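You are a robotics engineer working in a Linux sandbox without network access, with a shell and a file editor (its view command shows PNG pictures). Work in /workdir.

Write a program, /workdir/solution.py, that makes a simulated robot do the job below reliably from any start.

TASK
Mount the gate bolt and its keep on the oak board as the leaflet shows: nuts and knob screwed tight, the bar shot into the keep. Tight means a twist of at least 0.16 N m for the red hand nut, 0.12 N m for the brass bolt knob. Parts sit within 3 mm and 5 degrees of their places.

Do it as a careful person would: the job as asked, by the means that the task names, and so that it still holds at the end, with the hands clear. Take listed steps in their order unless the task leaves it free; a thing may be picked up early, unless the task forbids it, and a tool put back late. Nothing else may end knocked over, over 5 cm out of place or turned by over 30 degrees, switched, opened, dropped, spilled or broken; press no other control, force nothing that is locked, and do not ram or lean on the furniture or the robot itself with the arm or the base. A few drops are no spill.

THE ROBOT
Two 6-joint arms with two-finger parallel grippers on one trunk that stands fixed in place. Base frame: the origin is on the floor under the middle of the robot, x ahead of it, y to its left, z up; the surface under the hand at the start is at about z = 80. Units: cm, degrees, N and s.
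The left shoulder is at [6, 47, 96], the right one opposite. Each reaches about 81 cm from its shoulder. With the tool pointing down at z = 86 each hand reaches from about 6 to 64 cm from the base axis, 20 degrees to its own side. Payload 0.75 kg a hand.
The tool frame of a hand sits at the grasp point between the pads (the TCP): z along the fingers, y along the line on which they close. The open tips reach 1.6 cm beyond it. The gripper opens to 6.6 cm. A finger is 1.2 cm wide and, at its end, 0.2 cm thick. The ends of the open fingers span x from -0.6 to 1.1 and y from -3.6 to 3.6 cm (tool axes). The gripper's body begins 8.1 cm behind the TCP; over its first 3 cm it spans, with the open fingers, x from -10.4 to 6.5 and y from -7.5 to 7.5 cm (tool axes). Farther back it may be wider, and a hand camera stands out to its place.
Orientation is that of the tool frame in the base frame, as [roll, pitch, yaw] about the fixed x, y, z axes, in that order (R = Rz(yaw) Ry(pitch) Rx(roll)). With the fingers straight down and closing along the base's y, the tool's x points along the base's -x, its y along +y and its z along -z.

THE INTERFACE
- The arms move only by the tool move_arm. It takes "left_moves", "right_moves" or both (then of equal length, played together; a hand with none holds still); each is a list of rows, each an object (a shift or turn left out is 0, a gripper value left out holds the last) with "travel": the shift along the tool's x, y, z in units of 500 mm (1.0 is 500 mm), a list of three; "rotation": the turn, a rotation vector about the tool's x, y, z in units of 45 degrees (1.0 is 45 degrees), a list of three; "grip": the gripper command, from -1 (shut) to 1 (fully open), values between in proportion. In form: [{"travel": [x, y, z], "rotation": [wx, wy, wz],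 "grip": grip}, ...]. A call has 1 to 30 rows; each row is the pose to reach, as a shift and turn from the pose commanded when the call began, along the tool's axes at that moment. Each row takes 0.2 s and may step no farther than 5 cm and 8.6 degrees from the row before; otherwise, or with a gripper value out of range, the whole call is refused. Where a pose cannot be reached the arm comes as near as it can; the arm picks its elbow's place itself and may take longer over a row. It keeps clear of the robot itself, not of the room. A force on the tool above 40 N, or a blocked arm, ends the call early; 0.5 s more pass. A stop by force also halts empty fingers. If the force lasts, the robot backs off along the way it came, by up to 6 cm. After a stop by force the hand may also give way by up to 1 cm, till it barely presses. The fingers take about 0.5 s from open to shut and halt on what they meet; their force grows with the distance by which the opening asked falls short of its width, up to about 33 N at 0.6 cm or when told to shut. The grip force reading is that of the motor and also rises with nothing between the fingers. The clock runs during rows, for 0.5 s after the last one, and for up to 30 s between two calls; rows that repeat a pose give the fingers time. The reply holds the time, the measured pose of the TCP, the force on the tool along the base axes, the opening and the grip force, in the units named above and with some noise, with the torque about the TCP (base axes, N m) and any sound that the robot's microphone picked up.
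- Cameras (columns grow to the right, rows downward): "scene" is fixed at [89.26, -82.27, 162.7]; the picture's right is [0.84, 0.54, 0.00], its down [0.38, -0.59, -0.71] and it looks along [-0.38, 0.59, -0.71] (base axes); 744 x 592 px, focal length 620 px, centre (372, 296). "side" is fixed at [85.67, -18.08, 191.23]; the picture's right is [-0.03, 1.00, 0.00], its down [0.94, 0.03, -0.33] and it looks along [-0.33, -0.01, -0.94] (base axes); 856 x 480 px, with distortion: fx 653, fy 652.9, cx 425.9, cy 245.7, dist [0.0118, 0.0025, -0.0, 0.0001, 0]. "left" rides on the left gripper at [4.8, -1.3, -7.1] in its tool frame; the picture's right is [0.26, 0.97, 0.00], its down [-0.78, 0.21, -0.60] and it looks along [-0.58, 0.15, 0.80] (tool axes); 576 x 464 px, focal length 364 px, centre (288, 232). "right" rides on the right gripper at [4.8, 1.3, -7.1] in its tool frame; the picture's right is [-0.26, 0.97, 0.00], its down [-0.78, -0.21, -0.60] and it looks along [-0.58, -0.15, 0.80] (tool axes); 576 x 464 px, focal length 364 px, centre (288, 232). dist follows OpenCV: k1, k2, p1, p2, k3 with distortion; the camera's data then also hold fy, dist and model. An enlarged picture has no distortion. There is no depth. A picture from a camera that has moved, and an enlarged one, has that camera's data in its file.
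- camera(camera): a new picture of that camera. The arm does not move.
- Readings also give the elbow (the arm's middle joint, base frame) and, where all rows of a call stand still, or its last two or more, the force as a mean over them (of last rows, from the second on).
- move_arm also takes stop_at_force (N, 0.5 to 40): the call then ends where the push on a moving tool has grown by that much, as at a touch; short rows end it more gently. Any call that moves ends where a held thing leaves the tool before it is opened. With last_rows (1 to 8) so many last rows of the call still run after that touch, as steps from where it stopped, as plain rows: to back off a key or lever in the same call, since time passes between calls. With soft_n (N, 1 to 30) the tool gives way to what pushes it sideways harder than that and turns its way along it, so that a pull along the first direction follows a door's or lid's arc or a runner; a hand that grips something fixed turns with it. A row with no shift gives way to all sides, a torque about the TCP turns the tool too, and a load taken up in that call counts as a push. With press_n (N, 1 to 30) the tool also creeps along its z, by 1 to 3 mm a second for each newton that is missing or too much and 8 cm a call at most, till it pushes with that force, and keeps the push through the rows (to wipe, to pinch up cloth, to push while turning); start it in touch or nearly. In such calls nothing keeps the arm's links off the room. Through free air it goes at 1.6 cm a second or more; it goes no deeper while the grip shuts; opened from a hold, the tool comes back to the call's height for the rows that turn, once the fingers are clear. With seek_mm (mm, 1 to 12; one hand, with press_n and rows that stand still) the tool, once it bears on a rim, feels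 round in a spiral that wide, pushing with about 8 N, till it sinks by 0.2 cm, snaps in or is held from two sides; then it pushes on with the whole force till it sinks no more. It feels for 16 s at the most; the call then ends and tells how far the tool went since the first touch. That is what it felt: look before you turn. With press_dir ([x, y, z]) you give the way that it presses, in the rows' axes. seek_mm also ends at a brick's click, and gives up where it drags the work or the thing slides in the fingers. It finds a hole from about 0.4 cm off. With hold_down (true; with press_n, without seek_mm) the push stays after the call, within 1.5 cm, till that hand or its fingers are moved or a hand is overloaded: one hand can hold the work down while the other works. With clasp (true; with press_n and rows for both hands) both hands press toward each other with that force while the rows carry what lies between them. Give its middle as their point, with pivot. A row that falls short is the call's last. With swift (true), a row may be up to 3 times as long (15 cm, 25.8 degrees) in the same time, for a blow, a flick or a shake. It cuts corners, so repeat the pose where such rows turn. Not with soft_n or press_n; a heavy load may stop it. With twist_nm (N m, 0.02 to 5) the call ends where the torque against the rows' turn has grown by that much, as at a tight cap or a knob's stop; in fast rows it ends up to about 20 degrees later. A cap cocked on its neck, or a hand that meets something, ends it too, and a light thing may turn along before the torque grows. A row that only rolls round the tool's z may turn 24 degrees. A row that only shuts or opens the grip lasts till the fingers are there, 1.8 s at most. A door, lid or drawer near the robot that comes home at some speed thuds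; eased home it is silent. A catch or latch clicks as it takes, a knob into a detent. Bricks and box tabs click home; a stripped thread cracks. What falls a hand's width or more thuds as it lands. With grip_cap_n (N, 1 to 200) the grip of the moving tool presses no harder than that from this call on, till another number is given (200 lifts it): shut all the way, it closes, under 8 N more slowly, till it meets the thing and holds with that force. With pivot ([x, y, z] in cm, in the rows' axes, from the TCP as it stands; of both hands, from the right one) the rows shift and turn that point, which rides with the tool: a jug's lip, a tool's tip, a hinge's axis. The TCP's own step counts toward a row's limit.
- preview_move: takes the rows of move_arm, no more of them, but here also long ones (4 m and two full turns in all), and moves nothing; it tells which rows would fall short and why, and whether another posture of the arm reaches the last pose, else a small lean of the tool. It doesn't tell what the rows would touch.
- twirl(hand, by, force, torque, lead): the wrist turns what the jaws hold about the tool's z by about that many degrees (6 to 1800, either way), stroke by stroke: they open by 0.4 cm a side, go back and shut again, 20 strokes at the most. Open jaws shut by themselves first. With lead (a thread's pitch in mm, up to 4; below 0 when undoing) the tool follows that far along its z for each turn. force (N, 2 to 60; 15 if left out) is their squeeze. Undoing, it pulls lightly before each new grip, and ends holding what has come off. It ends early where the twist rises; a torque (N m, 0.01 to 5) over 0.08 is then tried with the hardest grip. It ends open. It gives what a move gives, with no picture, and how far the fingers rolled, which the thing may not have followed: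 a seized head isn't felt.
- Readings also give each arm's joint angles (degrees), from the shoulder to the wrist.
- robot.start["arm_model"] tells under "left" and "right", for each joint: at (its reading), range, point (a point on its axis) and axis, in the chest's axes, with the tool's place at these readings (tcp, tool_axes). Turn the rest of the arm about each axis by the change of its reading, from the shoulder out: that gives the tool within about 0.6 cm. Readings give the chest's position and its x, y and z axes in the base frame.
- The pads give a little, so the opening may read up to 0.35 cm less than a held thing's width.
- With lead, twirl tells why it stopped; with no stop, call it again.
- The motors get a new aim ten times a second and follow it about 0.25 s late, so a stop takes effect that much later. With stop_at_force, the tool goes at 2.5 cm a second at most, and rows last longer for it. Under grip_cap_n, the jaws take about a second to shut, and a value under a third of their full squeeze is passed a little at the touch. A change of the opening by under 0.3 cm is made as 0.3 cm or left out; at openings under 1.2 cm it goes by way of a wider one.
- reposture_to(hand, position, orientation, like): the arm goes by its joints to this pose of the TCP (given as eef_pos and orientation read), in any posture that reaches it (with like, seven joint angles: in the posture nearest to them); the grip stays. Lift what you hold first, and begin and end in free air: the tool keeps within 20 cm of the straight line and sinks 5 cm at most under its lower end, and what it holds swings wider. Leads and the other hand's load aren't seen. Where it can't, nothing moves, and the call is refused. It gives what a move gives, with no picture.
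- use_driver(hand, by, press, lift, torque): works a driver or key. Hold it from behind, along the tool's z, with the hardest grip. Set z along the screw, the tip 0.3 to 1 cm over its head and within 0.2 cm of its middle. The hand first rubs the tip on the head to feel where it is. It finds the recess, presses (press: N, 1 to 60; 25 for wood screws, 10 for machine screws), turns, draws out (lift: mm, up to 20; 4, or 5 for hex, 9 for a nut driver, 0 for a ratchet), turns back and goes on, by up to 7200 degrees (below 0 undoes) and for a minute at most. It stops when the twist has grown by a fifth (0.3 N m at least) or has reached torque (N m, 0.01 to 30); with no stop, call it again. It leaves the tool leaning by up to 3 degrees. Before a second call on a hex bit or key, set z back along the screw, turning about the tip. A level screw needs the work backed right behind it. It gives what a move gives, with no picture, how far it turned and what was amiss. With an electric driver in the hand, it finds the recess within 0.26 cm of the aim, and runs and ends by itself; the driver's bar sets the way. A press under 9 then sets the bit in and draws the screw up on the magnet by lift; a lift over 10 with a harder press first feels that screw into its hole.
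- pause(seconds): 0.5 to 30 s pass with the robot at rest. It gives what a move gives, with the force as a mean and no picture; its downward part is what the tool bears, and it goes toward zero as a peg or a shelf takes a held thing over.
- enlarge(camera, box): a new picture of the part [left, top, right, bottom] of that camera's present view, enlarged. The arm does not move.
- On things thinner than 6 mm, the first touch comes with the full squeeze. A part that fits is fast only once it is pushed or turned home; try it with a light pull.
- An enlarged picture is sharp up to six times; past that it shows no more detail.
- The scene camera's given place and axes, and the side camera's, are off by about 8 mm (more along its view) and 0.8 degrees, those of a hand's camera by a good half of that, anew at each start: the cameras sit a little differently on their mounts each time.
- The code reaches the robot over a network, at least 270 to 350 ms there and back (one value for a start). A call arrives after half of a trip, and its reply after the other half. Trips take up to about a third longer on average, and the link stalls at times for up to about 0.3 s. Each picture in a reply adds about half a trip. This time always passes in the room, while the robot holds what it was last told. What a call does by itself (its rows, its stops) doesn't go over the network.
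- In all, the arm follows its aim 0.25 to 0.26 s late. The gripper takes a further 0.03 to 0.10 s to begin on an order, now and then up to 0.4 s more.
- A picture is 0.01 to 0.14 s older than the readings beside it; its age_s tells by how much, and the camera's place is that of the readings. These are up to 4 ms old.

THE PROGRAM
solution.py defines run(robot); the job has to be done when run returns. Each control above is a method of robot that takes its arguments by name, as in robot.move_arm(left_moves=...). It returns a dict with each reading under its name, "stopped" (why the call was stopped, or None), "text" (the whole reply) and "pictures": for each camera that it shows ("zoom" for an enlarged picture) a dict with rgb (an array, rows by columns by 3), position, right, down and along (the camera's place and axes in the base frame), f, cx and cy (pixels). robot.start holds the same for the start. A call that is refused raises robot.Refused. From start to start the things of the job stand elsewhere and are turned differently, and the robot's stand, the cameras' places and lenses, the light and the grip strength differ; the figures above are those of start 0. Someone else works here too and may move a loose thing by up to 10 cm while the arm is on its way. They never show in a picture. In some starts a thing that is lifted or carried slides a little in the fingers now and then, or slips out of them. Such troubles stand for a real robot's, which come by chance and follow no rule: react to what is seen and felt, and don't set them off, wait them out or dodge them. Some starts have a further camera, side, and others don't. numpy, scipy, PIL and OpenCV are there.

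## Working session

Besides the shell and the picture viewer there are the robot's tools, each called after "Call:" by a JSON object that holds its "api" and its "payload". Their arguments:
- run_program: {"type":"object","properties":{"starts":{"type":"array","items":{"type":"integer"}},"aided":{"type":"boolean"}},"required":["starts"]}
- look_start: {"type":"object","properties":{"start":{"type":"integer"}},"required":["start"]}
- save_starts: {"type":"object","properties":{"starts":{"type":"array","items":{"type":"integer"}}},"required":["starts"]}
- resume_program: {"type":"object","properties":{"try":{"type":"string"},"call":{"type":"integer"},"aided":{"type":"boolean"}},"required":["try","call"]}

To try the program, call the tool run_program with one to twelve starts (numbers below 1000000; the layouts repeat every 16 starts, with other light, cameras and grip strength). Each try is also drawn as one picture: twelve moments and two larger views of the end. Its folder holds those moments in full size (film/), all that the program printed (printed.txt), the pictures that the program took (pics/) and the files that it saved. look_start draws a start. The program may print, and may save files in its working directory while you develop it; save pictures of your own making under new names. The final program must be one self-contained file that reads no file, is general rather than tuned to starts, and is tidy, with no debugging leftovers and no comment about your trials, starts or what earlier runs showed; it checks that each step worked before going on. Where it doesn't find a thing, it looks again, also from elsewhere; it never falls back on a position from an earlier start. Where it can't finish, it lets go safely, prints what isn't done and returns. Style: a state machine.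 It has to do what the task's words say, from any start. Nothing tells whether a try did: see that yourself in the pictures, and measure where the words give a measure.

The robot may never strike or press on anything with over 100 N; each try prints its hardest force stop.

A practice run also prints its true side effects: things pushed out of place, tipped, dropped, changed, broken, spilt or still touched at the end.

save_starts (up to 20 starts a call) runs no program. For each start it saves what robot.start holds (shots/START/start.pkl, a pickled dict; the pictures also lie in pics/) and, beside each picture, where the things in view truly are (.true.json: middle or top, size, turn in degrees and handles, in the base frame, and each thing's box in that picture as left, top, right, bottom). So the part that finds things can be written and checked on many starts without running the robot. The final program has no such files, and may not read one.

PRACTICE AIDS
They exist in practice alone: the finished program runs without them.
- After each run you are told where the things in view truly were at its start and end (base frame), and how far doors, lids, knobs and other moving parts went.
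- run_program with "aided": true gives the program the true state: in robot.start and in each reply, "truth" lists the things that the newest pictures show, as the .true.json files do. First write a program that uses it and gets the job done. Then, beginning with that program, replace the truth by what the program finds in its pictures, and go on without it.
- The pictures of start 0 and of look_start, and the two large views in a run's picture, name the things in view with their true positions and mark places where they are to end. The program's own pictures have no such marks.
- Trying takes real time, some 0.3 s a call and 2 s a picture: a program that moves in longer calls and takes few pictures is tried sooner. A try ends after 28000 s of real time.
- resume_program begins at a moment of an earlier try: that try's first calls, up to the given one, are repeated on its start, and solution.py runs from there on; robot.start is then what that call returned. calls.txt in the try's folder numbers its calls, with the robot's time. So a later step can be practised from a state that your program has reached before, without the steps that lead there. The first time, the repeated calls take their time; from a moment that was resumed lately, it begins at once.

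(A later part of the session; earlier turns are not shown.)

```bash
cd /workdir; cat dev/src/30_arm.py dev/src/40_calib.py
```

```text
# ---------------------------------------------------------------- the arms

class Setback(Exception):
    """A step did not go as planned."""


class Chain:
    """An arm's six turning joints, from the robot's own description of them."""

    def __init__(self, start, side):
        model = start["arm_model"][side]
        chest = pose(squared_up(start["chest axes"]), start["chest position"])
        self.used = [i for i, (low, high) in enumerate(model["range"]) if high > low]
        self.low, self.high = np.array(model["range"])[self.used].T
        self.at = np.array(model["at"])[self.used]
        self.points = apply(chest, np.array(model["point"])[self.used])
        self.axes = unit(np.array(model["axis"])[self.used] @ chest[:3, :3].T)
        self.tool = chest @ pose(squared_up(model["tool_axes"]), model["tcp"])
        straight_wrist = np.r_[self.at[:3], 0, 0, 0]
        self.tool, self.axes, self.points = self.links(straight_wrist)
        self.at, self.shoulder = straight_wrist, self.points[1]
        self.wrist = apply(inv(self.tool), self.points[4])
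        self.length = np.linalg.norm(np.diff(self.points[[1, 2, 4]], axis=0), axis=1).sum()

    def links(self, q):
        """The tool's pose, the joints' axes and a point on each."""
        R, p, axes, points = np.eye(3), np.zeros(3), [], []
        for axis, point, change in zip(self.axes, self.points, q - self.at):
            axes.append(R @ axis)
            points.append(R @ point + p)
            step = rot(axis * change)
            R, p = R @ step, p + R @ (point - step @ point)
        return pose(R, p) @ self.tool, np.array(axes), np.array(points)

    def forward(self, q):
        return self.links(q)[0]

    def slopes(self, q):
        T, axes, points = self.links(q)
        return np.vstack([np.radians(np.cross(axes, T[:3, 3] - points)).T, axes.T])

    def polished(self, T, q):
        for _ in range(3):
            J = self.slopes(q)
            q = q + np.linalg.solve(J.T @ J + 1e-6 * np.eye(6), J.T @ difference(T, self.forward(q)))
        return q

    def solve(self, T, margin=4.0):
        """The joint angles for the pose T, elbow up and that far within their ranges, or None."""
        shoulder, elbow, wrist = self.points[[1, 2, 4]]
        upper, fore = elbow - shoulder, wrist - elbow
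        goal = apply(T, self.wrist) - shoulder
        a, b = np.linalg.norm(upper), np.linalg.norm(fore)
        cosine = (goal @ goal - a * a - b * b) / (2 * a * b)
        if abs(cosine) >= 1:
            return None
        base = angle_about(self.axes[0], upper + fore, goal)
        bend = np.degrees(np.arccos(cosine)) - angle(upper, fore)
        R0, R2 = rot(self.axes[0] * base), rot(self.axes[2] * bend)
        lift = angle_about(self.axes[1], upper + R2 @ fore, R0.T @ goal)
        B = np.stack([self.axes[3], self.axes[4], np.cross(self.axes[3], self.axes[4])], 1)
        W = B.T @ (R0 @ rot(self.axes[1] * lift) @ R2).T @ T[:3, :3] @ self.tool[:3, :3].T @ B
        hand = np.arctan2([W[1, 0], np.hypot(W[1, 0], W[2, 0]), W[0, 1]], [-W[2, 0], W[0, 0], W[0, 2]])
        q = self.at + np.r_[base, lift, bend, np.degrees(hand)]
        inside = (q > self.low + margin).all() and (q < self.high - margin).all()
        return q if inside and q[4] > 2.5 * margin and q[2] > 2.5 * margin else None


class Arm:
    """One arm, steered by its joints. Poses are true ones, as far as the calibration knows them."""

    FRICTION = np.array([0.12, 0.75, 0.38, 0.17, 0.22, 0.1])  # degrees by which each joint trails its aim
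    GIVE = np.array([0, 0.25, 0.4, 0.5, 0.5, 0])  # degrees by which it gives, for a load of 1 N at 57 cm
    WIDEST = 6.6

    def __init__(self, robot, side):
        self.robot, self.side, self.sign = robot, side, 1 if side == "left" else -1
        self.chain = Chain(robot.start, side)
        self.offsets, self.heading, self.sag = np.zeros((3, 6))
        self.take(robot.start)
        self.aim, self.opening = self.read.copy(), self.WIDEST
        self.held = self.grip = None  # a Thing with its pose in the tool's frame, and the Grip on it
        self.lens = View(robot.start["pictures"][side])
        self.mount = self.given_mount = inv(self.T) @ self.lens.given

    @property
    def q(self):
        return self.read + self.offsets

    @property
    def T(self):
        return self.chain.forward(self.q)

    def take(self, reply):
        R = Rotation.from_euler("xyz", reply[f"{self.side}_orientation"], degrees=True).as_matrix()
        rough = np.array(reply[f"{self.side}_joint angles"])[self.chain.used]
        self.read = self.chain.polished(pose(R, reply[f"{self.side}_eef_pos"]), rough)
        self.width, self.reply = reply[f"{self.side}_grip_width"], reply
        return reply

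    def play(self, rows, **options):
        """One call of rows (shift, turn); true if a torque that was asked for ended it."""
        moves = [dict(travel=list(p / 50), rotation=list(w / 45), grip=self.opening / 3.3 - 1) for p, w in rows]
        try:
            stopped = self.take(self.robot.move_arm(**{f"{self.side}_moves": moves}, **options))["stopped"]
        except self.robot.Refused as refusal:
            raise Setback(f"a move of the {self.side} arm was refused: {refusal}")
        if stopped:
            self.aim, self.heading = self.read.copy(), np.zeros(6)
            if "torque" not in stopped or "twist_nm" not in options:
                raise Setback(f"the {self.side} arm {stopped}")
        return bool(stopped)

    def send(self, aims, **options):
        while len(aims):
            start, rows, w = inv(self.chain.forward(self.aim)), [], np.zeros(3)
            for aim in aims[:30]:
                D = start @ self.chain.forward(aim)
                short = rotvec(D[:3, :3])
                w = min(short, short - 360 * unit(short), key=lambda v: np.linalg.norm(v - w))
                rows.append((D[:3, 3], w))
            if self.play(rows, **options):
                return True
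            self.aim, aims = aims[len(rows) - 1], aims[len(rows):]
        return False

    def follow(self, path, learn=True, **options):
        """Takes the joints along a path, each aimed ahead by what its friction and its load hold it back.
        Where the hand is to touch nothing, what it then misses is learnt as sag."""
        last, lead, aims = self.q, self.aim - self.read, []
        moved = np.zeros(6, bool)
        load = self.held.kind.weight * self.chain.slopes(path[-1])[2] * self.GIVE if self.held else 0
        for i, q in enumerate(path):
            moving = np.abs(q - last) > 0.02
            self.heading, last = np.where(moving, np.sign(q - last), self.heading), np.where(moving, q, last)
            moved |= moving
            gain = 0.65 if i < len(path) - 1 else 1.0
            lead = lead + gain * moved * (self.heading * self.FRICTION + self.sag + load - lead)
            aims.append(last - self.offsets + lead)
        stopped = self.send(aims, **options)
        if learn and not stopped:
            self.sag = self.sag + 0.5 * np.clip(path[-1] - self.q, -0.8, 0.8) * moved
        return stopped

    def roll(self, degrees, rests=1):
        """Turns the last joint alone, after the jaws have reached their opening."""
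        turns = np.r_[np.linspace(0, degrees, int(abs(degrees) / 22) + 2), [degrees] * rests]
        self.play([(np.zeros(3), w * Z) for w in turns])
        self.aim[5] += degrees
        self.heading[5] = np.sign(degrees)

    def joints_for(self, T):
        q = self.chain.solve(T, 0.5)
        if q is None:
            raise Setback(f"the {self.side} arm cannot reach that far")
        return self.chain.polished(T, q)

    def paced(self, route, speed):
        """Rows along a finely sampled route of joint angles, easing in and out; speed is in cm a row."""
        poses = [self.chain.forward(q) for q in route]
        steps = np.array([difference(b, a) for a, b in zip(poses, poses[1:])])
        effort = np.maximum(np.linalg.norm(steps[:, :3], axis=1) / speed,
                            np.linalg.norm(steps[:, 3:], axis=1) / min(6.5, 4 * speed))
        way = np.r_[0, np.cumsum(effort + 1e-6)]
        count = int(np.ceil(way[-1])) + 2
        pace = np.minimum(1, np.minimum(np.arange(1, count + 1) / 2, np.arange(count, 0, -1) / 2.5))
        marks = np.cumsum(pace) / pace.sum() * way[-1]
        return list(np.stack([np.interp(marks, way, joint) for joint in np.transpose(route)], 1))

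    def slide_to(self, T, speed=1.5, learn=True):
        """Moves the tool along a straight line."""
        start = self.T
        path = self.paced([self.q] + [self.joints_for(between(start, T, t / 8)) for t in range(1, 9)], speed)
        self.follow(path + path[-1:], learn)

    def miss(self, T, point=(0, 0, 0)):
        """How far a point of the tool, and the tool's turn, are from what the pose T asks."""
        return difference(T @ shift(point), self.T @ shift(point))

    def trim(self, T, point=(0, 0, 0), free=Z, slack=0.25):
        """A small step towards T. The point is held to its place across the direction free; the wrist,
        which has the least friction, does what is too fine for the large joints."""
        J = self.chain.slopes(self.q)
        J[:3] += np.radians(np.cross(J[3:].T, self.T[:3, :3] @ point)).T
        W = np.zeros((6, 6))
        W[:3, :3] = (np.eye(3) - np.outer(free, free)) / 0.02 + np.outer(free, free) / slack
        W[3:, 3:] = np.diag([1 / 0.7, 1 / 0.7, 1 / 0.25])
        effort = np.diag(np.array([0.2, 0.3, 0.3, 0.5, 0.5, 1.0]) ** -2)
        wanted, use = W @ self.miss(T, point), np.ones(6, bool)
        for _ in range(2):
            A = W @ J * use
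            step = np.linalg.solve(A.T @ A + effort, A.T @ wanted)
            use &= (np.abs(step) > [0.1, 0.25, 0.2, 0.04, 0.04, 0.08]) | (step * self.heading > 0.02)
        self.follow([self.q + step * t for t in (0.5, 0.85, 1, 1)])

    def settle(self, T, point=(0, 0, 0), free=Z, within=0.05, slack=0.25):
        """Trims until the point is that near its place; returns what is left."""
        for attempt in range(6):
            miss = self.miss(T, point)
            along = miss[:3] @ free
            across = np.linalg.norm(miss[:3] - along * free)
            if attempt == 5 or across < within and abs(along) < slack and np.abs(miss[3:]).max() < 1.2:
                return across
            self.trim(T, point, free, slack)

    def jaws(self, opening, force=200):
        self.opening = float(np.clip(opening, 0, self.WIDEST))
        self.play([(np.zeros(3), np.zeros(3))], grip_cap_n=force)

    @property
    def twist(self):
        """The torque with which the hand turns what it holds about the fingers' axis."""
        return -self.T[:3, 2] @ self.reply[f"{self.side}_moment"]

    def look(self, points=None, margin=0.6):
        """A picture from the hand's camera, enlarged round the given points if there are any."""
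        if points is None:
            picture = self.robot.camera(camera=self.side)["pictures"][self.side]
        else:
            lens = self.lens
            lens.T = self.T @ self.mount
            uv = np.clip(lens.project(points), 0, lens.size)
            pad = margin * lens.f / max(np.median(lens.depth(points)), 3.0)
            half = lens.size / 2 * np.clip(((np.ptp(uv, axis=0) + 2 * pad) / lens.size).max(), 0.2, 1.0)
            middle = np.clip((uv.min(0) + uv.max(0)) / 2, half, lens.size - half)
            box = [int(round(v)) for v in np.r_[middle - half, middle + half]]
            picture = self.robot.enlarge(camera=self.side, box=box)["pictures"]["zoom"]
        view = View(picture)
        self.read = self.chain.polished(view.given @ inv(self.given_mount), self.read)
        view.T, view.arm, view.read, view.width = self.T @ self.mount, self, self.read, self.width
        self.mask_fingers(view)
        return view

    def bulk(self, q, opening):
        """The hand and the forearm at these joint angles, as balls."""
        T, _, joints = self.chain.links(q)
        forearm = [[*(joints[4] + t * (joints[2] - joints[4])), 4] for t in (0, 0.25, 0.5, 0.75)]
        return np.vstack([placed(T, hand_balls(round(opening, 1), self.sign)), forearm])

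    def mask_fingers(self, view):
        T = view.T @ inv(self.mount)
        view.covered[:] = False
        for side in (-1, 1):
            tip, knuckle, root = (finger_corners(side, view.width, length) for length in (0, 4.0, 7.5))
            view.cover(apply(T, np.vstack([tip, knuckle, root])), 0.006 * view.f)
            view.cover(apply(T, np.vstack([knuckle, root, knuckle + [0, 5 * side, 0], root + [0, 3 * side, 0]])))


# ---------------------------------------------------------------- calibration

def measure_mount(arm):
    """Finds where the camera sits on the hand, from the fingers at three openings."""
    sights = []
    for opening in (4.2, 2.2, arm.WIDEST):
        arm.jaws(opening)
        view = arm.look()
        view.T, view.covered[:] = arm.mount, False
        sights.append((fingers(arm.width), view))
    spans = (1.2, 0.8, 0.5, 0.3, 0.15, 0.1)
    T, share = surest(fit(sights, shift(arm.mount[:3, 2] * d), [0.8] * 3 + [0.6] * 3, spans, np.eye(4))
                      for d in (0, -1, 1))
    if share > 0.5:
        arm.mount = inv(T) @ arm.mount
    return share > 0.5


def level_grid(low, high, z, scale):
    x, y = np.meshgrid(np.arange(low[0], high[0], 1 / scale), np.arange(low[1], high[1], 1 / scale))
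    return np.stack([x, y, np.full_like(x, z)], -1)


def from_above(view, grid):
    """The picture laid onto a grid of points, and which of them it shows."""
    uv = np.clip(view.project(grid), -5, 5000).astype("f4")
    return cv2.remap(view.rgb, uv, None, cv2.INTER_CUBIC, borderMode=cv2.BORDER_REPLICATE), view.shows(grid)


def table_matches(views):
    """Spots on the table seen in two pictures: the two pictures' numbers and the two rays."""
    low, scale = np.array([15, -50]), 10
    grid, sift, found = level_grid(low, (80, 60), TABLE, scale), cv2.SIFT_create(contrastThreshold=0.01), []
    for view in views:
        image, shown = from_above(view, grid)
        wooden = shown & (image[..., 0].astype(int) - image[..., 2] > 50) & (view.depth(grid) < 50)
        spots, codes = sift.detectAndCompute(image[..., 1].copy(), cv2.erode(wooden.astype("u1"), np.ones((9, 9))))
        xy = np.array([spot.pt for spot in spots]).reshape(-1, 2) / scale + low
        rays = (np.c_[xy, np.full(len(xy), TABLE)] - view.T[:3, 3]) @ view.T[:3, :3]
        found.append((xy, rays / rays[:, 2:], codes))
    matches = []
    for i, j in itertools.combinations(range(len(views)), 2):
        (xy1, rays1, codes1), (xy2, rays2, codes2) = found[i], found[j]
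        if min(len(xy1), len(xy2)) < 10:
            continue
        pairs = [(m.queryIdx, m.trainIdx) for m, second in cv2.BFMatcher().knnMatch(codes1, codes2, k=2)
                 if m.distance < 0.85 * second.distance and np.linalg.norm(xy1[m.queryIdx] - xy2[m.trainIdx]) < 8]
        if len(pairs) >= 10:
            a, b = np.array(pairs).T
            agree = np.flatnonzero(cv2.findHomography(xy1[a], xy2[b], cv2.RANSAC, 0.12)[1])
            if len(agree) >= 10:
                matches += [(i, j, *rays1[a[k]], *rays2[b[k]]) for k in agree[::1 + len(agree) // 30]]
    return np.array(matches).reshape(-1, 8)


def measure_joints(arms, views):
    """Finds the joints' offsets that bring all pictures of the table into agreement."""
    matches = table_matches(views)
    first, second = matches[:, :2].T.astype(int)
    sigma = np.r_[np.tile([0.7, 1.0, 1.0, 2.5, 2.5, 2.0], len(arms)),
                  np.tile([0.1, 0.15, 0.15, 0.3, 0.3, 0.3], len(views))]

    def cameras(x):
        offsets, play = np.split(x.reshape(-1, 6), [len(arms)])
        return np.array([view.arm.chain.forward(view.read + offsets[arms.index(view.arm)] + extra) @ view.arm.mount
                         for view, extra in zip(views, play)])

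    def misfit(x):
        C = cameras(x)
        d = np.einsum("nij,nj->ni", C[first, :3, :3], matches[:, 2:5])
        P = C[first, :3, 3] + d * ((TABLE - C[first, 2, 3]) / d[:, 2])[:, None]
        Q = np.einsum("nji,nj->ni", C[second, :3, :3], P - C[second, :3, 3])
        return ((Q[:, :2] / Q[:, 2:] - matches[:, 5:7]) * views[0].f).ravel()

    x = np.zeros(len(sigma))
    for tolerance in (30, 10, 4, 2, 1, 1):
        r = misfit(x)
        J = np.stack([(misfit(x + 1e-3 * e) - r) / 1e-3 for e in np.eye(len(x))], 1)
        w = 1 / (1 + (r / tolerance) ** 2)
        x -= np.linalg.solve(J.T @ (J * w[:, None]) + np.diag(sigma ** -2), J.T @ (w * r) + x / sigma ** 2)
    for arm, offsets in zip(arms, x.reshape(-1, 6)):
        arm.offsets = offsets.copy()
    for view, T in zip(views, cameras(x)):
        view.T = T
    good = np.abs(misfit(x)).reshape(-1, 2).max(1) < 1.5
    return [sum(views[i].arm is arm or views[j].arm is arm for i, j in zip(first[good], second[good]))
            for arm in arms]
```

```bash
cd /workdir; cat dev/src/50_find.py
```

```text
# ---------------------------------------------------------------- finding things

def box(lo, hi, T=np.eye(4)):
    """A box as the pose of its middle and its half sizes."""
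    return T @ shift(np.add(lo, hi) / 2), np.subtract(hi, lo) / 2


def rod(radius, lo, hi):
    return box((-radius, -radius, lo), (radius, radius, hi))


def corners(boxes, T=np.eye(4)):
    signs = np.array(list(itertools.product((-1, 1), repeat=3)))
    return np.vstack([apply(T @ middle, signs * half) for middle, half in boxes])


def fitting_boxes(half, guides):
    return [box((-half, -2.9, 0), (half, 2.9, SHEET))] + [
        box((x - 1, -GUIDE_OUT, 0), (x + 1, GUIDE_OUT, GUIDE_TOP)) for x in guides]


@dataclass(eq=False)
class Kind:
    """What a thing looks like, and how it is searched for."""
    name: str
    shape: Shape
    boxes: list
    colour: str
    rests: list  # the poses in which it may lie on a level, the usual one first
    height: float  # at which its outline is seen from above
    yaws: range
    scale: float  # of the search, in points a cm
    sigma: tuple
    sure: float  # the share of its edges that has to be found
    weight: float = 0.0
    detailed: Shape = None  # its shape once it is known which way up it is

    def __post_init__(self):
        self.detailed = self.detailed or self.shape


ABOUT = [np.eye(4), turn(180 * Z)]
OAK = Kind("oak board", oak_board(), [box((-10.5, -5, -OAK_TOP), (10.5, 5, 0))], "pale",
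           [shift(0, 0, OAK_TOP) @ T for T in ABOUT], OAK_TOP, range(0, 180, 4), 3, (1, 1, 0.3, 0.3, 0.3, 3), 0.5)
TRAY = Kind("parts board", parts_board(),
            [box((-16.5, -8.5, -0.9), (16.5, 8.5, 0))] + [box(*stand) for stand in TRAY_STANDS], "pale",
            [shift(0, 0, 0.9) @ T for T in ABOUT], 0.9, range(0, 180, 3), 2, (1, 1, 0.01, 0.01, 0.01, 3), 0.45)
LEAFLET = Kind("leaflet", leaflet(),
               [box((-21, 0, 0), (21, 0.4, LEAFLET_PANEL), pose(LEAFLET_SLOPE, (0, -9.65, 0))),
                box((-21, -9.65, 0), (21, 9.65, 0.3))], "bright",
               [np.eye(4)], 0.2, range(-120, -59, 4), 1.5, (3, 3, 0.1, 0.2, 0.2, 4), 0.55)
PLATE = Kind("bolt plate", fitting(6.5, (-5, 5), ((-1, 2), (1, -2))), fitting_boxes(6.5, (-5, 5)), "black",
             [shift(0, 0, 1.1), shift(0, 0, 0.2)], 1.5, range(0, 180, 6), 4, (1, 1, 1, 9, 9, 4), 0.62, 2.1)
KEEP = Kind("keep", fitting(1.5, (0,), ((0, 2), (0, -2))), fitting_boxes(1.5, (0,)), "black",
            [shift(0, 0, 0.9), shift(0, 0, 0.1)], 1.3, range(0, 180, 10), 5, (1, 1, 1, 12, 12, 6), 0.62, 0.6)
BAR = Kind("bar", steel_bar(False), [box((-8.5, -0.65, -0.65), (8.5, 0.65, 0.65))], "bright",
           [shift(0, 0, 0.8), shift(0, 0, 1.9)], 1.8, range(0, 180, 3), 5, (1, 1, 1, 0.1, 6, 3), 0.62, 2.2,
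           steel_bar(True))
NUT = Kind("nut", hand_nut(), [rod(0.65, 0, 1.8), rod(1.19, 1.8, 2.8)], "red",
           [shift(0, 0, 0.4), shift(0, 0, 3.2) @ turn(180 * X)]
           + [turn(yaw * Z) @ shift(-1.7, 0, 1.0) @ turn(73 * Y) for yaw in range(0, 360, 45)],
           2.4, range(1), 5, (1, 1, 1, 5, 0.2, 0.01), 0.6)
KNOB = Kind("knob", knob(), [rod(0.3, 0, 0.7), rod(0.55, 0.7, 3.2), rod(1.25, 3.2, 4.65)], "brass",
            [shift(-3, 0, 1.3) @ turn(90 * Y), shift(-3, 0, 0.7) @ turn(76 * Y)], 1.3, range(0, 360, 10), 6,
            (0.6, 1, 1, 6, 2, 0.01), 0.42, 0.7)


@dataclass(eq=False)
class Thing:
    kind: Kind
    T: np.ndarray

    @property
    def corners(self):
        return corners(self.kind.boxes, self.T)

    @property
    def middle(self):
        return (self.corners.min(0) + self.corners.max(0)) / 2

    @property
    def boxes(self):
        return [(self.T @ middle, half) for middle, half in self.kind.boxes]


def edge_field(image):
    """Edges as vectors of twice their angle, so that it doesn't count which side is the brighter one."""
    g = cv2.Sobel(image, -1, 1, 0) + 1j * cv2.Sobel(image, -1, 0, 1)
    return (g * g).reshape(*image.shape[:2], -1).sum(2)


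def colour_map(view, colour):
    """How well each pixel of a picture matches a named colour; light is judged against the wood in it."""
    if not view.colours:
        R, G, B = np.moveaxis(cv2.GaussianBlur(view.rgb.astype("f4"), (0, 0), 0.7), 2, 0)
        warm, red = (R - B) / (R + B + 20), ramp((R - G) / (R + G + 20), 0.22, 0.32) * ramp(B / (G + 1), 0.6, 0.8)
        light, grey = G / np.median(np.r_[G[warm > 0.25], 150]), ramp(np.abs(warm), 0.2, 0.1)
        golden = cv2.erode(ramp(warm, 0.12, 0.22) * ramp(G / (R + 1), 0.55, 0.65), np.ones((3, 3)))
        glinting = ramp(np.sqrt(np.abs(edge_field(np.log(G + 40)))), 0.2, 0.9)
        maps = dict(black=grey * ramp(light, 1.1, 0.7), bright=grey * ramp(light, 0.55, 0.8), red=red,
                    pale=ramp(warm, 0.12, 0.18) * ramp(warm, 0.4, 0.32), brass=golden * glinting,
                    table=ramp(warm, 0.2, 0.3) * (1 - red))
        view.colours = {name: (255 * value).astype("u1") for name, value in maps.items()}
    return view.colours[colour]


def plan_view(views, colour, grid):
    """The colour and the edges of all pictures on one level grid; steep, near pictures count most."""
    total, shade, edges = np.full(grid.shape[:2], 1e-3), 0, 0
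    for view in views:
        uv = np.clip(view.project(grid), -5, 5000).astype("f4")
        height = view.T[2, 3] - grid[0, 0, 2]
        weight = (height / np.linalg.norm(grid - view.T[:3, 3], axis=2)) ** 8 * (30 / height) ** 2
        weight *= cv2.erode(view.shows(grid).astype("u1"), np.ones((3, 3)))
        field = edge_field(np.log(view.sample(uv) + 60))
        total, edges = total + weight, edges + weight * field / (np.abs(field) + 0.6)
        shade = shade + weight * cv2.remap(colour_map(view, colour), uv, None, cv2.INTER_LINEAR) / 255
    return (shade / total).astype("f4"), edges / total


def footprint(boxes, T, scale, margin=1.5):
    """The boxes at that pose as seen from above: a square mask round the origin."""
    half = int((np.linalg.norm(corners(boxes, T)[:, :2], axis=1).max() + margin) * scale)
    mask = np.zeros((2 * half + 1,) * 2, "u1")
    for part in boxes:
        outline = corners([part], T)[:, :2] * scale + half
        cv2.fillConvexPoly(mask, cv2.convexHull((16 * outline).astype("i4")), 255, cv2.LINE_AA, 4)
    return cv2.erode(mask, np.ones((2, 2))).astype("f4") / 255


def under(boxes, grid, margin):
    """Which points of a level grid lie under or over these boxes."""
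    mask = np.zeros(grid.shape[:2], "u1")
    scale = 1 / (grid[0, 1, 0] - grid[0, 0, 0])
    for middle, half in boxes:
        outline = (corners([(middle, half + margin)])[:, :2] - grid[0, 0, :2]) * scale
        cv2.fillConvexPoly(mask, cv2.convexHull((16 * outline).astype("i4")), 1, shift=4)
    return mask > 0


def likely_places(kind, views, region, level, count, taken=()):
    """Where a thing's outline best matches the view from above: poses on that level, with their scores."""
    grid = level_grid(*region, level + kind.height, kind.scale)
    shade, edges = plan_view(views, kind.colour, grid)
    scores = []
    for yaw in kind.yaws:
        body = footprint(kind.boxes, turn(yaw * Z) @ kind.rests[0], kind.scale)
        rim = cv2.dilate(body, np.ones((2 * int(max(2, kind.scale)) + 1,) * 2)) - body
        outline = edge_field(cv2.GaussianBlur(body, (0, 0), 0.6))
        outline /= np.abs(outline).sum()
        layers = (shade, body / body.sum() - 0.7 * rim / rim.sum()), (edges.real, outline.real), (
            edges.imag, outline.imag)
        scores.append(sum(cv2.filter2D(image.astype("f4"), -1, pattern, borderType=cv2.BORDER_CONSTANT)
                          for image, pattern in layers))
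    score, best = np.max(scores, 0), np.argmax(scores, 0)
    score[under(taken, grid, 0.1)] = -1
    places = []
    for _ in range(count):
        at = np.unravel_index(score.argmax(), score.shape)
        if score[at] > 0.3:
            places.append((pose(rot(kind.yaws[best[at]] * Z), (*grid[at][:2], level)), score[at]))
        score[np.linalg.norm(grid - grid[at], axis=2) < 2.0] = -1
    return places


def examine(kind, T, views, shape=None):
    """Fits a thing to the pictures that show it best; its share is judged in each of them by itself."""
    P = corners(kind.boxes, T)
    worth = [view.shows(P).mean() ** 2 * view.f / np.linalg.norm(P.mean(0) - view.T[:3, 3]) ** 2 for view in views]
    sights = [(shape or kind.shape, views[i]) for i in np.argsort(worth)[::-1][:4] if worth[i] > 0.2 * max(worth)]
    T, _ = fit(sights, T, kind.sigma, np.array([1.0, 0.7, 0.5, 0.35, 0.25]) * kind.sigma[1])
    shares = [fit([sight], T, np.minimum(kind.sigma, [0.2] * 3 + [1] * 3), (0.3, 0.2))[1] for sight in sights]
    return T, np.mean(shares or [0])


def identify(kind, poses, views):
    """The best fit from these starting poses; the first of them has the benefit of the doubt."""
    tries = [examine(kind, T, views) for T in poses]
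    return tries[np.argmax([share - 0.03 * bool(i) for i, (_, share) in enumerate(tries)])]


def search(kind, views, region, level, taken=(), count=3):
    """The likeliest pose of a thing in a region, and the share of its edges that the pictures show."""
    found = []
    for place, score in likely_places(kind, views, region, level, count, taken):
        T, share = identify(kind, [place @ rest for rest in kind.rests], views)
        if share > kind.sure:
            found.append((score + share, T, share))
    return max(found, key=lambda f: f[0])[1:] if found else (None, 0.0)


UNSEEN = 0.15


def hole_depth(bar, views):
    """How much darker than the rest the middle of the bar's z face is; UNSEEN if no picture shows it."""
    line = apply(bar, np.c_[np.linspace(-2, 2, 41), np.zeros(41), np.full(41, 0.65)])
    dips, weights = [UNSEEN], [1.0]
    for view in views:
        to_eye = view.T[:3, 3] - line[20]
        size = unit(to_eye) @ bar[:3, 2] * view.f / np.linalg.norm(to_eye)
        if size > 3 and view.shows(line[10:31]).all():
            own, _ = fit([(BAR.shape, view)], bar, (0.01, 0.3, 0.3, 0.1, 1, 1), (0.4, 0.25))
            light = view.sample(view.project(apply(own @ inv(bar), line))[None])[0, :, 1]
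            dips.append(1 - (light[13:28].min() + 10) / (np.percentile(light, 40) + 10))
            weights.append(min(size, 12) ** 2 / 9)
    return np.average(dips, weights=weights)


def hole_up(bar, views):
    """The bar's pose, rolled so that its z comes out of the face with the hole."""
    return max((bar @ turn(90 * quarter * X) for quarter in range(4)), key=lambda T: hole_depth(T, views))


class Bench:
    """What is known about the things on the table."""

    def __init__(self):
        self.oak = self.tray = self.leaflet = None
        self.loose, self.mounted = [], {}  # mounted: name -> Thing with its pose on the oak board
        self.grid = level_grid((14, -50), (70, 54), TABLE, 2)
        self.table, self.front = np.zeros(self.grid.shape[:2], bool), 14.0

    def on_oak(self, name):
        return Thing(self.mounted[name].kind, self.oak.T @ self.mounted[name].T)

    def things(self, but=None):
        """All things but one, which may also be given by its name on the oak board."""
        free = [thing for thing in (self.oak, self.tray, self.leaflet, *self.loose) if thing and thing is not but]
        return free + [self.on_oak(name) for name in self.mounted if name != but]

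    def boxes(self, but=None):
        return [part for thing in self.things(but) for part in thing.boxes]

    def ground(self, but=None):
        """For each point of the grid, how high over the table a part would rest; where none may, far higher."""
        height = np.where(self.table | under([] if but is None else but.boxes, self.grid, 1.5), 0, 9).astype("f4")
        if self.tray:
            height[under(self.tray.boxes[:1], self.grid, 1.0)] = 0
            height[under(self.tray.boxes[:1], self.grid, 0.0)] = 0.9
            height[under(self.tray.boxes[1:], self.grid, 0.1)] = 1.75
        for thing in self.things(but):
            if thing is not self.tray:
                height[under(thing.boxes, self.grid, 1.3)] = 9
        height[self.grid[..., 0] < self.front + 2] = 9
        return height

    def clutter(self):
        """Boxes round what else stands on the table, of which nothing is known but that it isn't wood."""
        strange = ~self.table & ~under(self.boxes(), self.grid, 2.5) & (self.grid[..., 0] > self.front + 2)
        outlines, _ = cv2.findContours(strange.astype("u1"), cv2.RETR_EXTERNAL, cv2.CHAIN_APPROX_SIMPLE)
        rectangles = [cv2.minAreaRect(outline) for outline in outlines if cv2.contourArea(outline) > 12]
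        return [(pose(rot(yaw * Z), self.grid[0, 0] + [x / 2, y / 2, 0]), np.array([a / 4, b / 4, 3.5]))
                for (x, y), (a, b), yaw in rectangles]

    def assembly(self, but=None):
        """The shape of the oak board with what is mounted on it."""
        members = [(thing.kind.detailed, thing.T) for name, thing in self.mounted.items() if name != but]
        return Group([(OAK.shape, np.eye(4))] + members)

    def refit(self, name, views, sigma, spans):
        """Measures anew where on the oak board a mounted part is; returns the share of its edges that were found."""
        part = self.mounted[name]
        screens = [(shape, inv(part.T) @ T) for shape, T in self.assembly(name).members]
        sights = [(Group([(part.kind.detailed, np.eye(4))], screens), view) for view in views]
        T, share = fit(sights, self.oak.T @ part.T, sigma, spans)
        if share > 0.8 * part.kind.sure:
            part.T = inv(self.oak.T) @ T
        return share

    def survey(self, views, wanted):
        """Finds the boards, the leaflet and the loose parts of the wanted kinds; returns what it missed."""
        wood = plan_view(views, "table", self.grid)[0] > 0.6
        self.front = self.grid[0, np.argmax(wood[40:-40].mean(0) > 0.5), 0]
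        self.table = cv2.morphologyEx(wood.astype("u1"), cv2.MORPH_CLOSE, np.ones((2, 2))) > 0
        region = (self.front - 3, -50), (70, 54)
        finds = [search(OAK, views, region, TABLE)] if not self.mounted else [
            examine(OAK, place @ rest, views, self.assembly())
            for place, _ in likely_places(OAK, views, region, TABLE, 3) for rest in OAK.rests]
        T, share = surest(finds + ([examine(OAK, self.oak.T, views, self.assembly())] if self.oak else []))
        if share < OAK.sure:
            return [OAK]
        self.oak = Thing(OAK, T)
        T, _ = search(TRAY, views, region, TABLE)
        self.tray = self.tray if T is None else Thing(TRAY, T)
        T, _ = search(LEAFLET, views, ((self.front - 1, -90), (75, 90)), TABLE, count=4)
        self.leaflet = self.leaflet if T is None else Thing(LEAFLET, T)
        self.loose, missed = [], []
        for kind in wanted:
            thing = self.find(kind, views, region)
            if thing:
                self.loose.append(thing)
            else:
                missed.append(kind)
        return missed

    def find(self, kind, views, region, but=None):
        """A loose part that is not yet known: on the table, or else on the oak board."""
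        known = [thing for thing in self.things(but) if thing.kind not in (OAK, TRAY, LEAFLET)]
        taken = [part for thing in known if thing.kind.colour == kind.colour for part in thing.boxes]
        beside = self.oak.boxes + (self.leaflet.boxes if self.leaflet else [])
        T, _ = search(kind, views, region, TABLE, taken + beside, 2 if kind is NUT else 4)
        if T is None:
            near = self.oak.corners[:, :2]
            T, _ = search(kind, views, (near.min(0) - 4, near.max(0) + 4), TABLE + OAK_TOP, taken)
        if T is None:
            return None
        return Thing(kind, hole_up(T, views) if kind is BAR else levelled(kind, T))
```

```bash
cd /workdir; cat dev/src/60_plan.py
```

```text
# ---------------------------------------------------------------- grips, and the leaflet's steps

MOUNT, GIVE, CARRY = "mount", "give", "carry"


@dataclass(eq=False)
class Grip:
    T: np.ndarray  # the tool's pose in the part's frame
    width: float
    opening: float
    use: str  # to mount the part, to give it to the other hand, or only to carry it elsewhere
    cost: float


def grips(use, tips, approach, closing, width, opening, cost=0.0, leans=(0, 10, 20, 28, 36), lean_cost=1.0):
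    """Grips with the fingertips at a point, leaning either way about the line on which they close."""
    R = np.stack([np.cross(closing, approach), closing, approach], 1)
    return [Grip(pose(R, tips) @ shift(0, 0, -0.3 * np.sin(np.radians(abs(lean)))) @ turn(lean * Y) @ shift(-PAD),
                 width, opening, use, cost + lean_cost * (lean / 20) ** 2)
            for lean in sorted({sign * lean for lean in leans for sign in (-1, 1)})]


GRIPS = {
    PLATE: grips(MOUNT, (0, 0, -0.1), -Z, Y, 5.8, 6.6, lean_cost=2.0)
    + [grip for x in (-2.5, 0, 2.5) for slant in (-8, 0, 8) if x or slant
       for grip in grips(CARRY, (x, 0, -0.1 - abs(slant) / 20), rot(slant * X) @ -Z, rot(slant * X) @ Y, 5.8, 6.6,
                         1.2 * abs(x) + abs(slant) / 4, lean_cost=2.0)],
    KEEP: grips(MOUNT, (0, 0, 1.1), -Z, Y, 1.94, 3.8) + grips(CARRY, (0, 0, -0.05), -Z, X, 3.0, 4.6, 2.0),
    NUT: grips(MOUNT, (0, 0, 2.1), -Z, Y, 2.38, 4.0, leans=(0,))
    + grips(CARRY, (0, 0, 1.9), -Z, Y, 2.38, 4.0, 0.3, leans=(10, 20, 28, 36))
    + grips(GIVE, (0.4, 0, 0.7), X, Y, 1.3, 3.0) + grips(GIVE, (0, 0, 1.0), Z, Y, 1.3, 3.0),
    KNOB: grips(MOUNT, (0, 0, 3.45), -Z, Y, 2.5, 4.1, leans=(0,)) + grips(GIVE, (0.4, 0, 1.7), X, Y, 1.1, 3.0),
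    BAR: grips(MOUNT, (-1.2, 0, -0.3), -Z, Y, 1.3, 3.2)
    + [grip for x in (-2.2, 2.2) for approach, closing in ((Y, Z), (-Y, Z), (Z, Y))
       for grip in grips(GIVE, x * X + 0.35 * approach, approach, closing, 1.3, 3.2, leans=(0, 14, 28))],
}
BAR_ENDS = grips(CARRY, (-7.6, 0, -0.25), -Z, Y, 1.3, 3.2, leans=(0, 10, 20, 28))
BAR_NUDGES = grips(CARRY, (-9.7, 0, -0.3), -Z, Y, 0.0, 0.0, leans=(0, 10, 20, 28))
ROUND = NUT, KNOB


def spins(kind):
    """The turns that leave a part looking the same."""
    return [turn(a * Z) for a in range(0, 360, 20)] if kind in ROUND else ABOUT


def levelled(kind, T):
    """A round part's pose, put quite upright if it nearly is, or else with its y level."""
    axis = T[:3, 2]
    if kind not in ROUND:
        return T
    if abs(axis[2]) > 0.97:
        about = shift(0, 0, 2.3)
        return pose(swing(axis, Z * np.sign(axis[2])) @ T[:3, :3], apply(T, about[:3, 3])) @ inv(about)
    y = unit(np.cross(Z, axis))
    T = pose(np.stack([np.cross(y, axis), y, axis], 1), T[:3, 3])
    return shift(0, 0, max(0.0, TABLE - 0.3 - corners(kind.boxes, T)[:, 2].min())) @ T


def alike(kind, T, known):
    """Of the poses in which a part looks as it does at T, the one nearest to a known pose."""
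    if kind in ROUND:
        return pose(swing(known[:3, 2], T[:3, 2]) @ known[:3, :3], T[:3, 3])
    return max((T @ spin for spin in ABOUT), key=lambda A: A[:3, 0] @ known[:3, 0])


@dataclass(eq=False)
class Step:
    name: str
    kind: Kind
    place: np.ndarray  # on the oak board
    entry: float = 0.0  # how high over its place the part first meets the studs, or the hole
    thread: float = 0.0  # how much of that is screwed
    torque: float = 0.0

    @property
    def way(self):
        """The poses on the oak board through which the hand takes the part without letting go."""
        if self.kind is BAR:
            return [shift(x, 0, BAR_Z) for x in (BAR_START, BAR_BALANCED)]
        return [self.place @ shift(0, 0, self.thread)]


BAR_X, BAR_Z, BAR_START, BAR_BALANCED, REAR_GUIDE, PITCH = -0.15, 0.95, -17.4, -9.6, PLATE_X - 6, 0.1
STEPS = [Step("bolt plate", PLATE, shift(PLATE_X, 0, 0), STUD_TOP), Step("keep", KEEP, shift(KEEP_X, 0, 0), STUD_TOP),
         *(Step(f"nut {i + 1}", NUT, shift(*xy, SHEET), 1.0, 0.7, 0.28) for i, xy in enumerate(STUDS)),
         Step("bar", BAR, shift(BAR_X, 0, BAR_Z)), Step("knob", KNOB, shift(BAR_X, 0, BAR_Z - 0.05), 0.7, 0.4, 0.22)]


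# ---------------------------------------------------------------- planning

HOVER = 6.0
FINE = tuple(np.r_[0:3:0.2, 3:6:0.6])


class Room:
    """The table, boxes on it and, as balls, the other arm."""

    def __init__(self, boxes, balls=None):
        boxes = [box((-200, -200, 0), (200, 200, TABLE)), *boxes]
        self.inverse = np.array([inv(middle)[:3] for middle, _ in boxes])
        self.half, self.balls = np.array([half for _, half in boxes]), balls

    def gaps(self, balls):
        d = np.abs(self.inverse @ np.c_[balls[:, :3], np.ones(len(balls))].T) - self.half[..., None]
        d = np.linalg.norm(np.maximum(d, 0), axis=1) + np.minimum(d.max(1), 0)
        gaps = d.min(0) - balls[:, 3]
        return gaps if self.balls is None else np.minimum(gaps, apart(balls, self.balls))


def leeway(gaps, balls, T):
    """The least share of the gap that a hand at T should keep; the fingertips may all but touch."""
    back = (apply(T, PAD) - balls[:, :3]) @ T[:3, 2]
    slack = np.maximum(0.5 - 0.2 * back, 0)
    return ((gaps + slack) / (np.clip(0.2 + 0.16 * back, 0.2, 2.5) + slack)).min()


def crowding(share):
    return 12 * max(0.0, 1 - share) ** 2 if share > 0.1 else np.inf


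def stretch(arm, T):
    """What it costs in reach to have the tool at a pose, or at each of many."""
    wrist = T[..., :3, :3] @ arm.chain.wrist + T[..., :3, 3]
    spare = arm.chain.length - np.linalg.norm(wrist - arm.chain.shoulder, axis=-1)
    return np.where(spare > 0.7, (np.maximum(8 - spare, 0) / 3) ** 2, np.inf)


def strain(arm, T, opening, room, back=HOVER):
    """What it costs to work with the tool at a pose, coming from behind it and going off upwards."""
    cost = stretch(arm, T)
    joints = [arm.chain.solve(A, margin) if np.isfinite(cost) else None
              for A, margin in ((T, 7), (T @ shift(0, 0, -back), 3), (shift(0, 0, back / 2) @ T, 3))]
    if any(q is None for q in joints) or np.ptp(joints, axis=0).max() > 45:
        return np.inf
    balls = [arm.bulk(q, opening) for q in joints[:2]]
    share = min(leeway(room.gaps(b), b, T) for b in balls)
    return cost + crowding(share) + (joints[0][5] / 170) ** 4 + 3 * (1 - ramp(joints[0][4], 20, 45))


def cheapest(bounds, exact, limit=150):
    """The least of exact(i), a cost with what goes with it; bounds[i] is known not to exceed that cost."""
    best = np.inf, None
    for i in np.argsort(bounds)[:limit]:
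        if bounds[i] >= best[0] - 0.05:
            break
        best = min(best, exact(i), key=lambda found: found[0])
    return best


def from_over(T):
    """Whether a tool pose suits a thing that lies on the table."""
    return T[2, 2] < -0.7 and abs(T[2, 1]) < 0.36


@dataclass(eq=False)
class Pick:
    arm: Arm
    thing: Thing
    spin: np.ndarray
    grip: Grip
    cost: float = 0.0
    spot: np.ndarray = None  # where the part is to be set down again, if it can't go on in this grip

    @property
    def T(self):
        return self.spin @ self.grip.T


class Planner:
    """Chooses how the part for one step gets into a hand that can mount it."""

    RELAY, HANDOVER = 4.0, 8.0

    def __init__(self, bench, arms, step):
        self.bench, self.arms, self.step, self.kind = bench, arms, step, step.kind
        self.room = Room(bench.boxes(step.name))
        self.onward = functools.cache(self.onward)

    def mounting(self, arm, G, opening):
        """The cost of mounting a part that is held with the tool at G in its frame, and the part's spin."""
        costs = [np.mean([strain(arm, self.bench.oak.T @ T @ spin @ G, opening, self.room, 4.0) for T in self.step.way])
                 for spin in spins(self.kind)[:1 if self.kind is BAR else None]]
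        return 1.5 * min(costs), spins(self.kind)[np.argmin(costs)]

    def farthest(self, arm, G, opening, x):
        """How far on the oak board a hand at G in the bar's frame can take the bar's middle from x."""
        for x in np.arange(x, BAR_X + 0.2, 0.1):
            T = self.bench.oak.T @ shift(x + 0.1, 0, BAR_Z) @ G
            q, balls = arm.chain.solve(T), placed(T, hand_balls(opening, arm.sign, FINE))
            if q is None or self.room.gaps(balls[balls[:, 2] > T[2, 3] - 0.8]).min() < 0.2:
                break
        return min(x, BAR_X)

    def pushing(self, options, x):
        """The best of these grips, and the arm for it, to move the bar on from x."""
        def cost(arm, grip):
            end = self.farthest(arm, grip.T, grip.width, x)
            way = [self.bench.oak.T @ shift(at, 0, BAR_Z) @ grip.T for at in (x, max(x, end - 0.6))]
            useless = np.inf if end < min(x + 1, BAR_X) else 0
            return useless + grip.cost + BAR_X - end + sum(strain(arm, T, grip.opening, self.room, 4.0) for T in way)

        picks = [Pick(arm, None, np.eye(4), grip, cost(arm, grip)) for arm in self.arms for grip in options]
        return min((pick for pick in picks if np.isfinite(pick.cost)), key=lambda pick: pick.cost, default=None)

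    def arc(self, arm, grip):
        """The longest run of spins, in degrees from first to last, through which a hand can screw the part."""
        found = []
        for spin in range(0, 360, 5):
            T = self.bench.oak.T @ self.step.place @ turn(spin * Z) @ grip.T
            q, clear = arm.chain.solve(T, 7), False
            if q is not None:
                balls = arm.bulk(q, grip.opening)
                clear = leeway(self.room.gaps(balls), balls, T) > 0.35
                found.append((q[5], spin, clear))
        runs = [list(run) for clear, run in itertools.groupby(sorted(found), lambda f: f[2]) if clear]
        run = max(runs, key=len, default=[(0, 0)])
        return run[0][1], run[0][1] - 5 * (len(run) - 1)

    def meeting(self, giver, G, opening):
        """The cost of handing a part over, with the part's pose for that and the taker's spin and grip."""
        taker, = (arm for arm in self.arms if arm is not giver)
        giving, takes = placed(G, hand_balls(opening, giver.sign, FINE)), []
        for spin, grip in itertools.product(spins(self.kind), GRIPS[self.kind]):
            if grip.use == MOUNT:
                balls = placed(spin @ grip.T, hand_balls(grip.opening, taker.sign, FINE))
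                cost = crowding(leeway(apart(balls, giving) - 0.5, balls, spin @ grip.T))
                if np.isfinite(cost):
                    takes.append(Pick(taker, None, spin, grip, cost + grip.cost + self.onward(taker, grip)))
        if not takes:
            return np.inf, None
        x = max(self.bench.front + 8, 34)
        hands = np.array([shift(x, y, TABLE + 11) @ turn(bearing * Z) @ turn(-giver.sign * lean * X)
                          @ pointing_down((0, 0, 0), roll) for y in (-4, 4) for bearing in (-25, 0, 25)
                          for lean in (25, 35, 45, 55, 65, 75) for roll in range(0, 360, 15)])
        parts = hands @ inv(G)
        taking = parts[:, None] @ np.array([take.T for take in takes])
        extra = 3 * (1 + hands[:, None, 2, 2]) ** 2 + 3 * (1 + taking[..., 2, 2]) ** 2 + [t.cost for t in takes]

        def exact(index):
            i, j = np.unravel_index(index, extra.shape)
            cost = strain(giver, hands[i], opening, self.room)
            cost += strain(taker, taking[i, j], takes[j].grip.opening, self.room) if np.isfinite(cost) else 0
            return cost + extra[i, j], (parts[i], takes[j])

        return cheapest((extra + stretch(giver, hands)[:, None] + stretch(taker, taking)).ravel(), exact)

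    def onward(self, arm, grip):
        """The cost of all that follows once that arm has the part in that grip."""
        if grip.use == MOUNT:
            return self.mounting(arm, grip.T, grip.opening)[0]
        return self.HANDOVER + self.meeting(arm, grip.T, grip.opening)[0] if grip.use == GIVE else np.inf

    def picks(self, thing):
        """All ways of taking a part as it lies, wherever that may be."""
        lying = self.kind in ROUND and abs(thing.T[2, 2]) < 0.97
        return [Pick(arm, thing, spin, grip, grip.cost)
                for spin in spins(self.kind)[:1 if lying else None] for grip in GRIPS[self.kind]
                if from_over(thing.T @ spin @ grip.T) for arm in self.arms]

    def best_of(self, picks, T, room):
        """The cheapest of these picks on a part at the pose T."""
        def exact(i):
            return picks[i].cost + strain(picks[i].arm, T @ picks[i].T, picks[i].grip.opening, room), picks[i]

        return cheapest([pick.cost + stretch(pick.arm, T @ pick.T) for pick in picks], exact, 40)

    def spots(self, thing):
        """Poses in which a part can be set down much as it lies, each with a cost for uneven ground."""
        T, bench = thing.T, self.bench
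        up = max((sign * axis for axis in T[:3, :3].T for sign in (-1, 1)), key=lambda axis: axis[2])
        R = T[:3, :3] if self.kind in ROUND else swing(up, Z) @ T[:3, :3]
        P = corners(self.kind.boxes, pose(R))
        rest = pose(R, -np.r_[(P.min(0) + P.max(0))[:2] / 2, P[:, 2].min()])
        ground, poses, costs = bench.ground(thing), [], []
        for yaw in range(0, 360, 20):
            outline = footprint(self.kind.boxes, turn(yaw * Z) @ rest, 2) > 0.1
            wider = cv2.dilate(outline.astype("u1"), np.ones((3, 3)))
            high, low = cv2.dilate(ground, wider), cv2.erode(ground, wider)
            if self.kind in (PLATE, BAR):
                xy = (np.indices(outline.shape).T - len(outline) // 2) @ (rot(yaw * Z) @ R)[:2, :2]
                quarters = [outline & (a * xy[..., 0] > 1.5) & (b * xy[..., 1] > (1.5 if self.kind is PLATE else -9))
                            for a in (-1, 1) for b in (-1, 1)]
                low = np.min([cv2.dilate(ground, quarter.astype("u1")) for quarter in quarters], 0)
            free = (high < 4) & (high - low < (1.0 if self.kind in (PLATE, BAR) else 0.1))
            free[1::2] = free[:, 1::2] = False
            places = np.tile(turn(yaw * Z) @ rest, (free.sum(), 1, 1))
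            places[:, :3, 3] += bench.grid[free] + high[free, None] * Z
            poses.append(places)
            costs.append(4 * (high - low)[free] + 2 * ramp(bench.front - bench.grid[free, 0], -10, -3))
        return np.concatenate(poses), np.concatenate(costs), Thing(self.kind, rest)

    def relay(self, thing, firsts, room, onward=True):
        """The cheapest of these picks together with a spot for the part, from which it can go on if that is asked."""
        poses, costs, resting = self.spots(thing)
        costs = costs + 0.02 * np.linalg.norm(poses[:, :3, 3] - thing.T[:3, 3], axis=1)
        legs = [firsts, self.with_onward(self.picks(resting))] if onward else [firsts]
        bounds = costs + sum(np.min([p.cost + stretch(p.arm, poses @ p.T) for p in picks] or np.inf, 0)
                             for picks in legs)

        def exact(i):
            found = [self.best_of(picks, poses[i], room) for picks in legs]
            return costs[i] + sum(cost for cost, _ in found), found[0][1] and replace(found[0][1], spot=poses[i])

        return cheapest(bounds, exact)

    def with_onward(self, picks):
        picks = [replace(pick, cost=pick.cost + self.onward(pick.arm, pick.grip)) for pick in picks]
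        return [pick for pick in picks if np.isfinite(pick.cost)]

    def fetch(self, things):
        """The best pick among these parts, or None."""
        best, options = (np.inf, None), []
        for thing in things:
            room = Room(self.bench.boxes(thing))
            picks = [replace(p, cost=p.cost + strain(p.arm, thing.T @ p.T, p.grip.opening, room))
                     for p in self.picks(thing)]
            picks = sorted((pick for pick in picks if np.isfinite(pick.cost)), key=lambda pick: pick.cost)
            best = min([best] + [(pick.cost, pick) for pick in self.with_onward(picks)], key=lambda f: f[0])
            options += [(thing, picks[:30], room)] if picks else []
        for thing, picks, room in options:
            if picks[0].cost + self.RELAY < best[0]:
                cost, pick = self.relay(thing, picks, room)
                best = min(best, (cost + self.RELAY, pick), key=lambda f: f[0])
        return best[1] and replace(best[1], cost=best[0])
```

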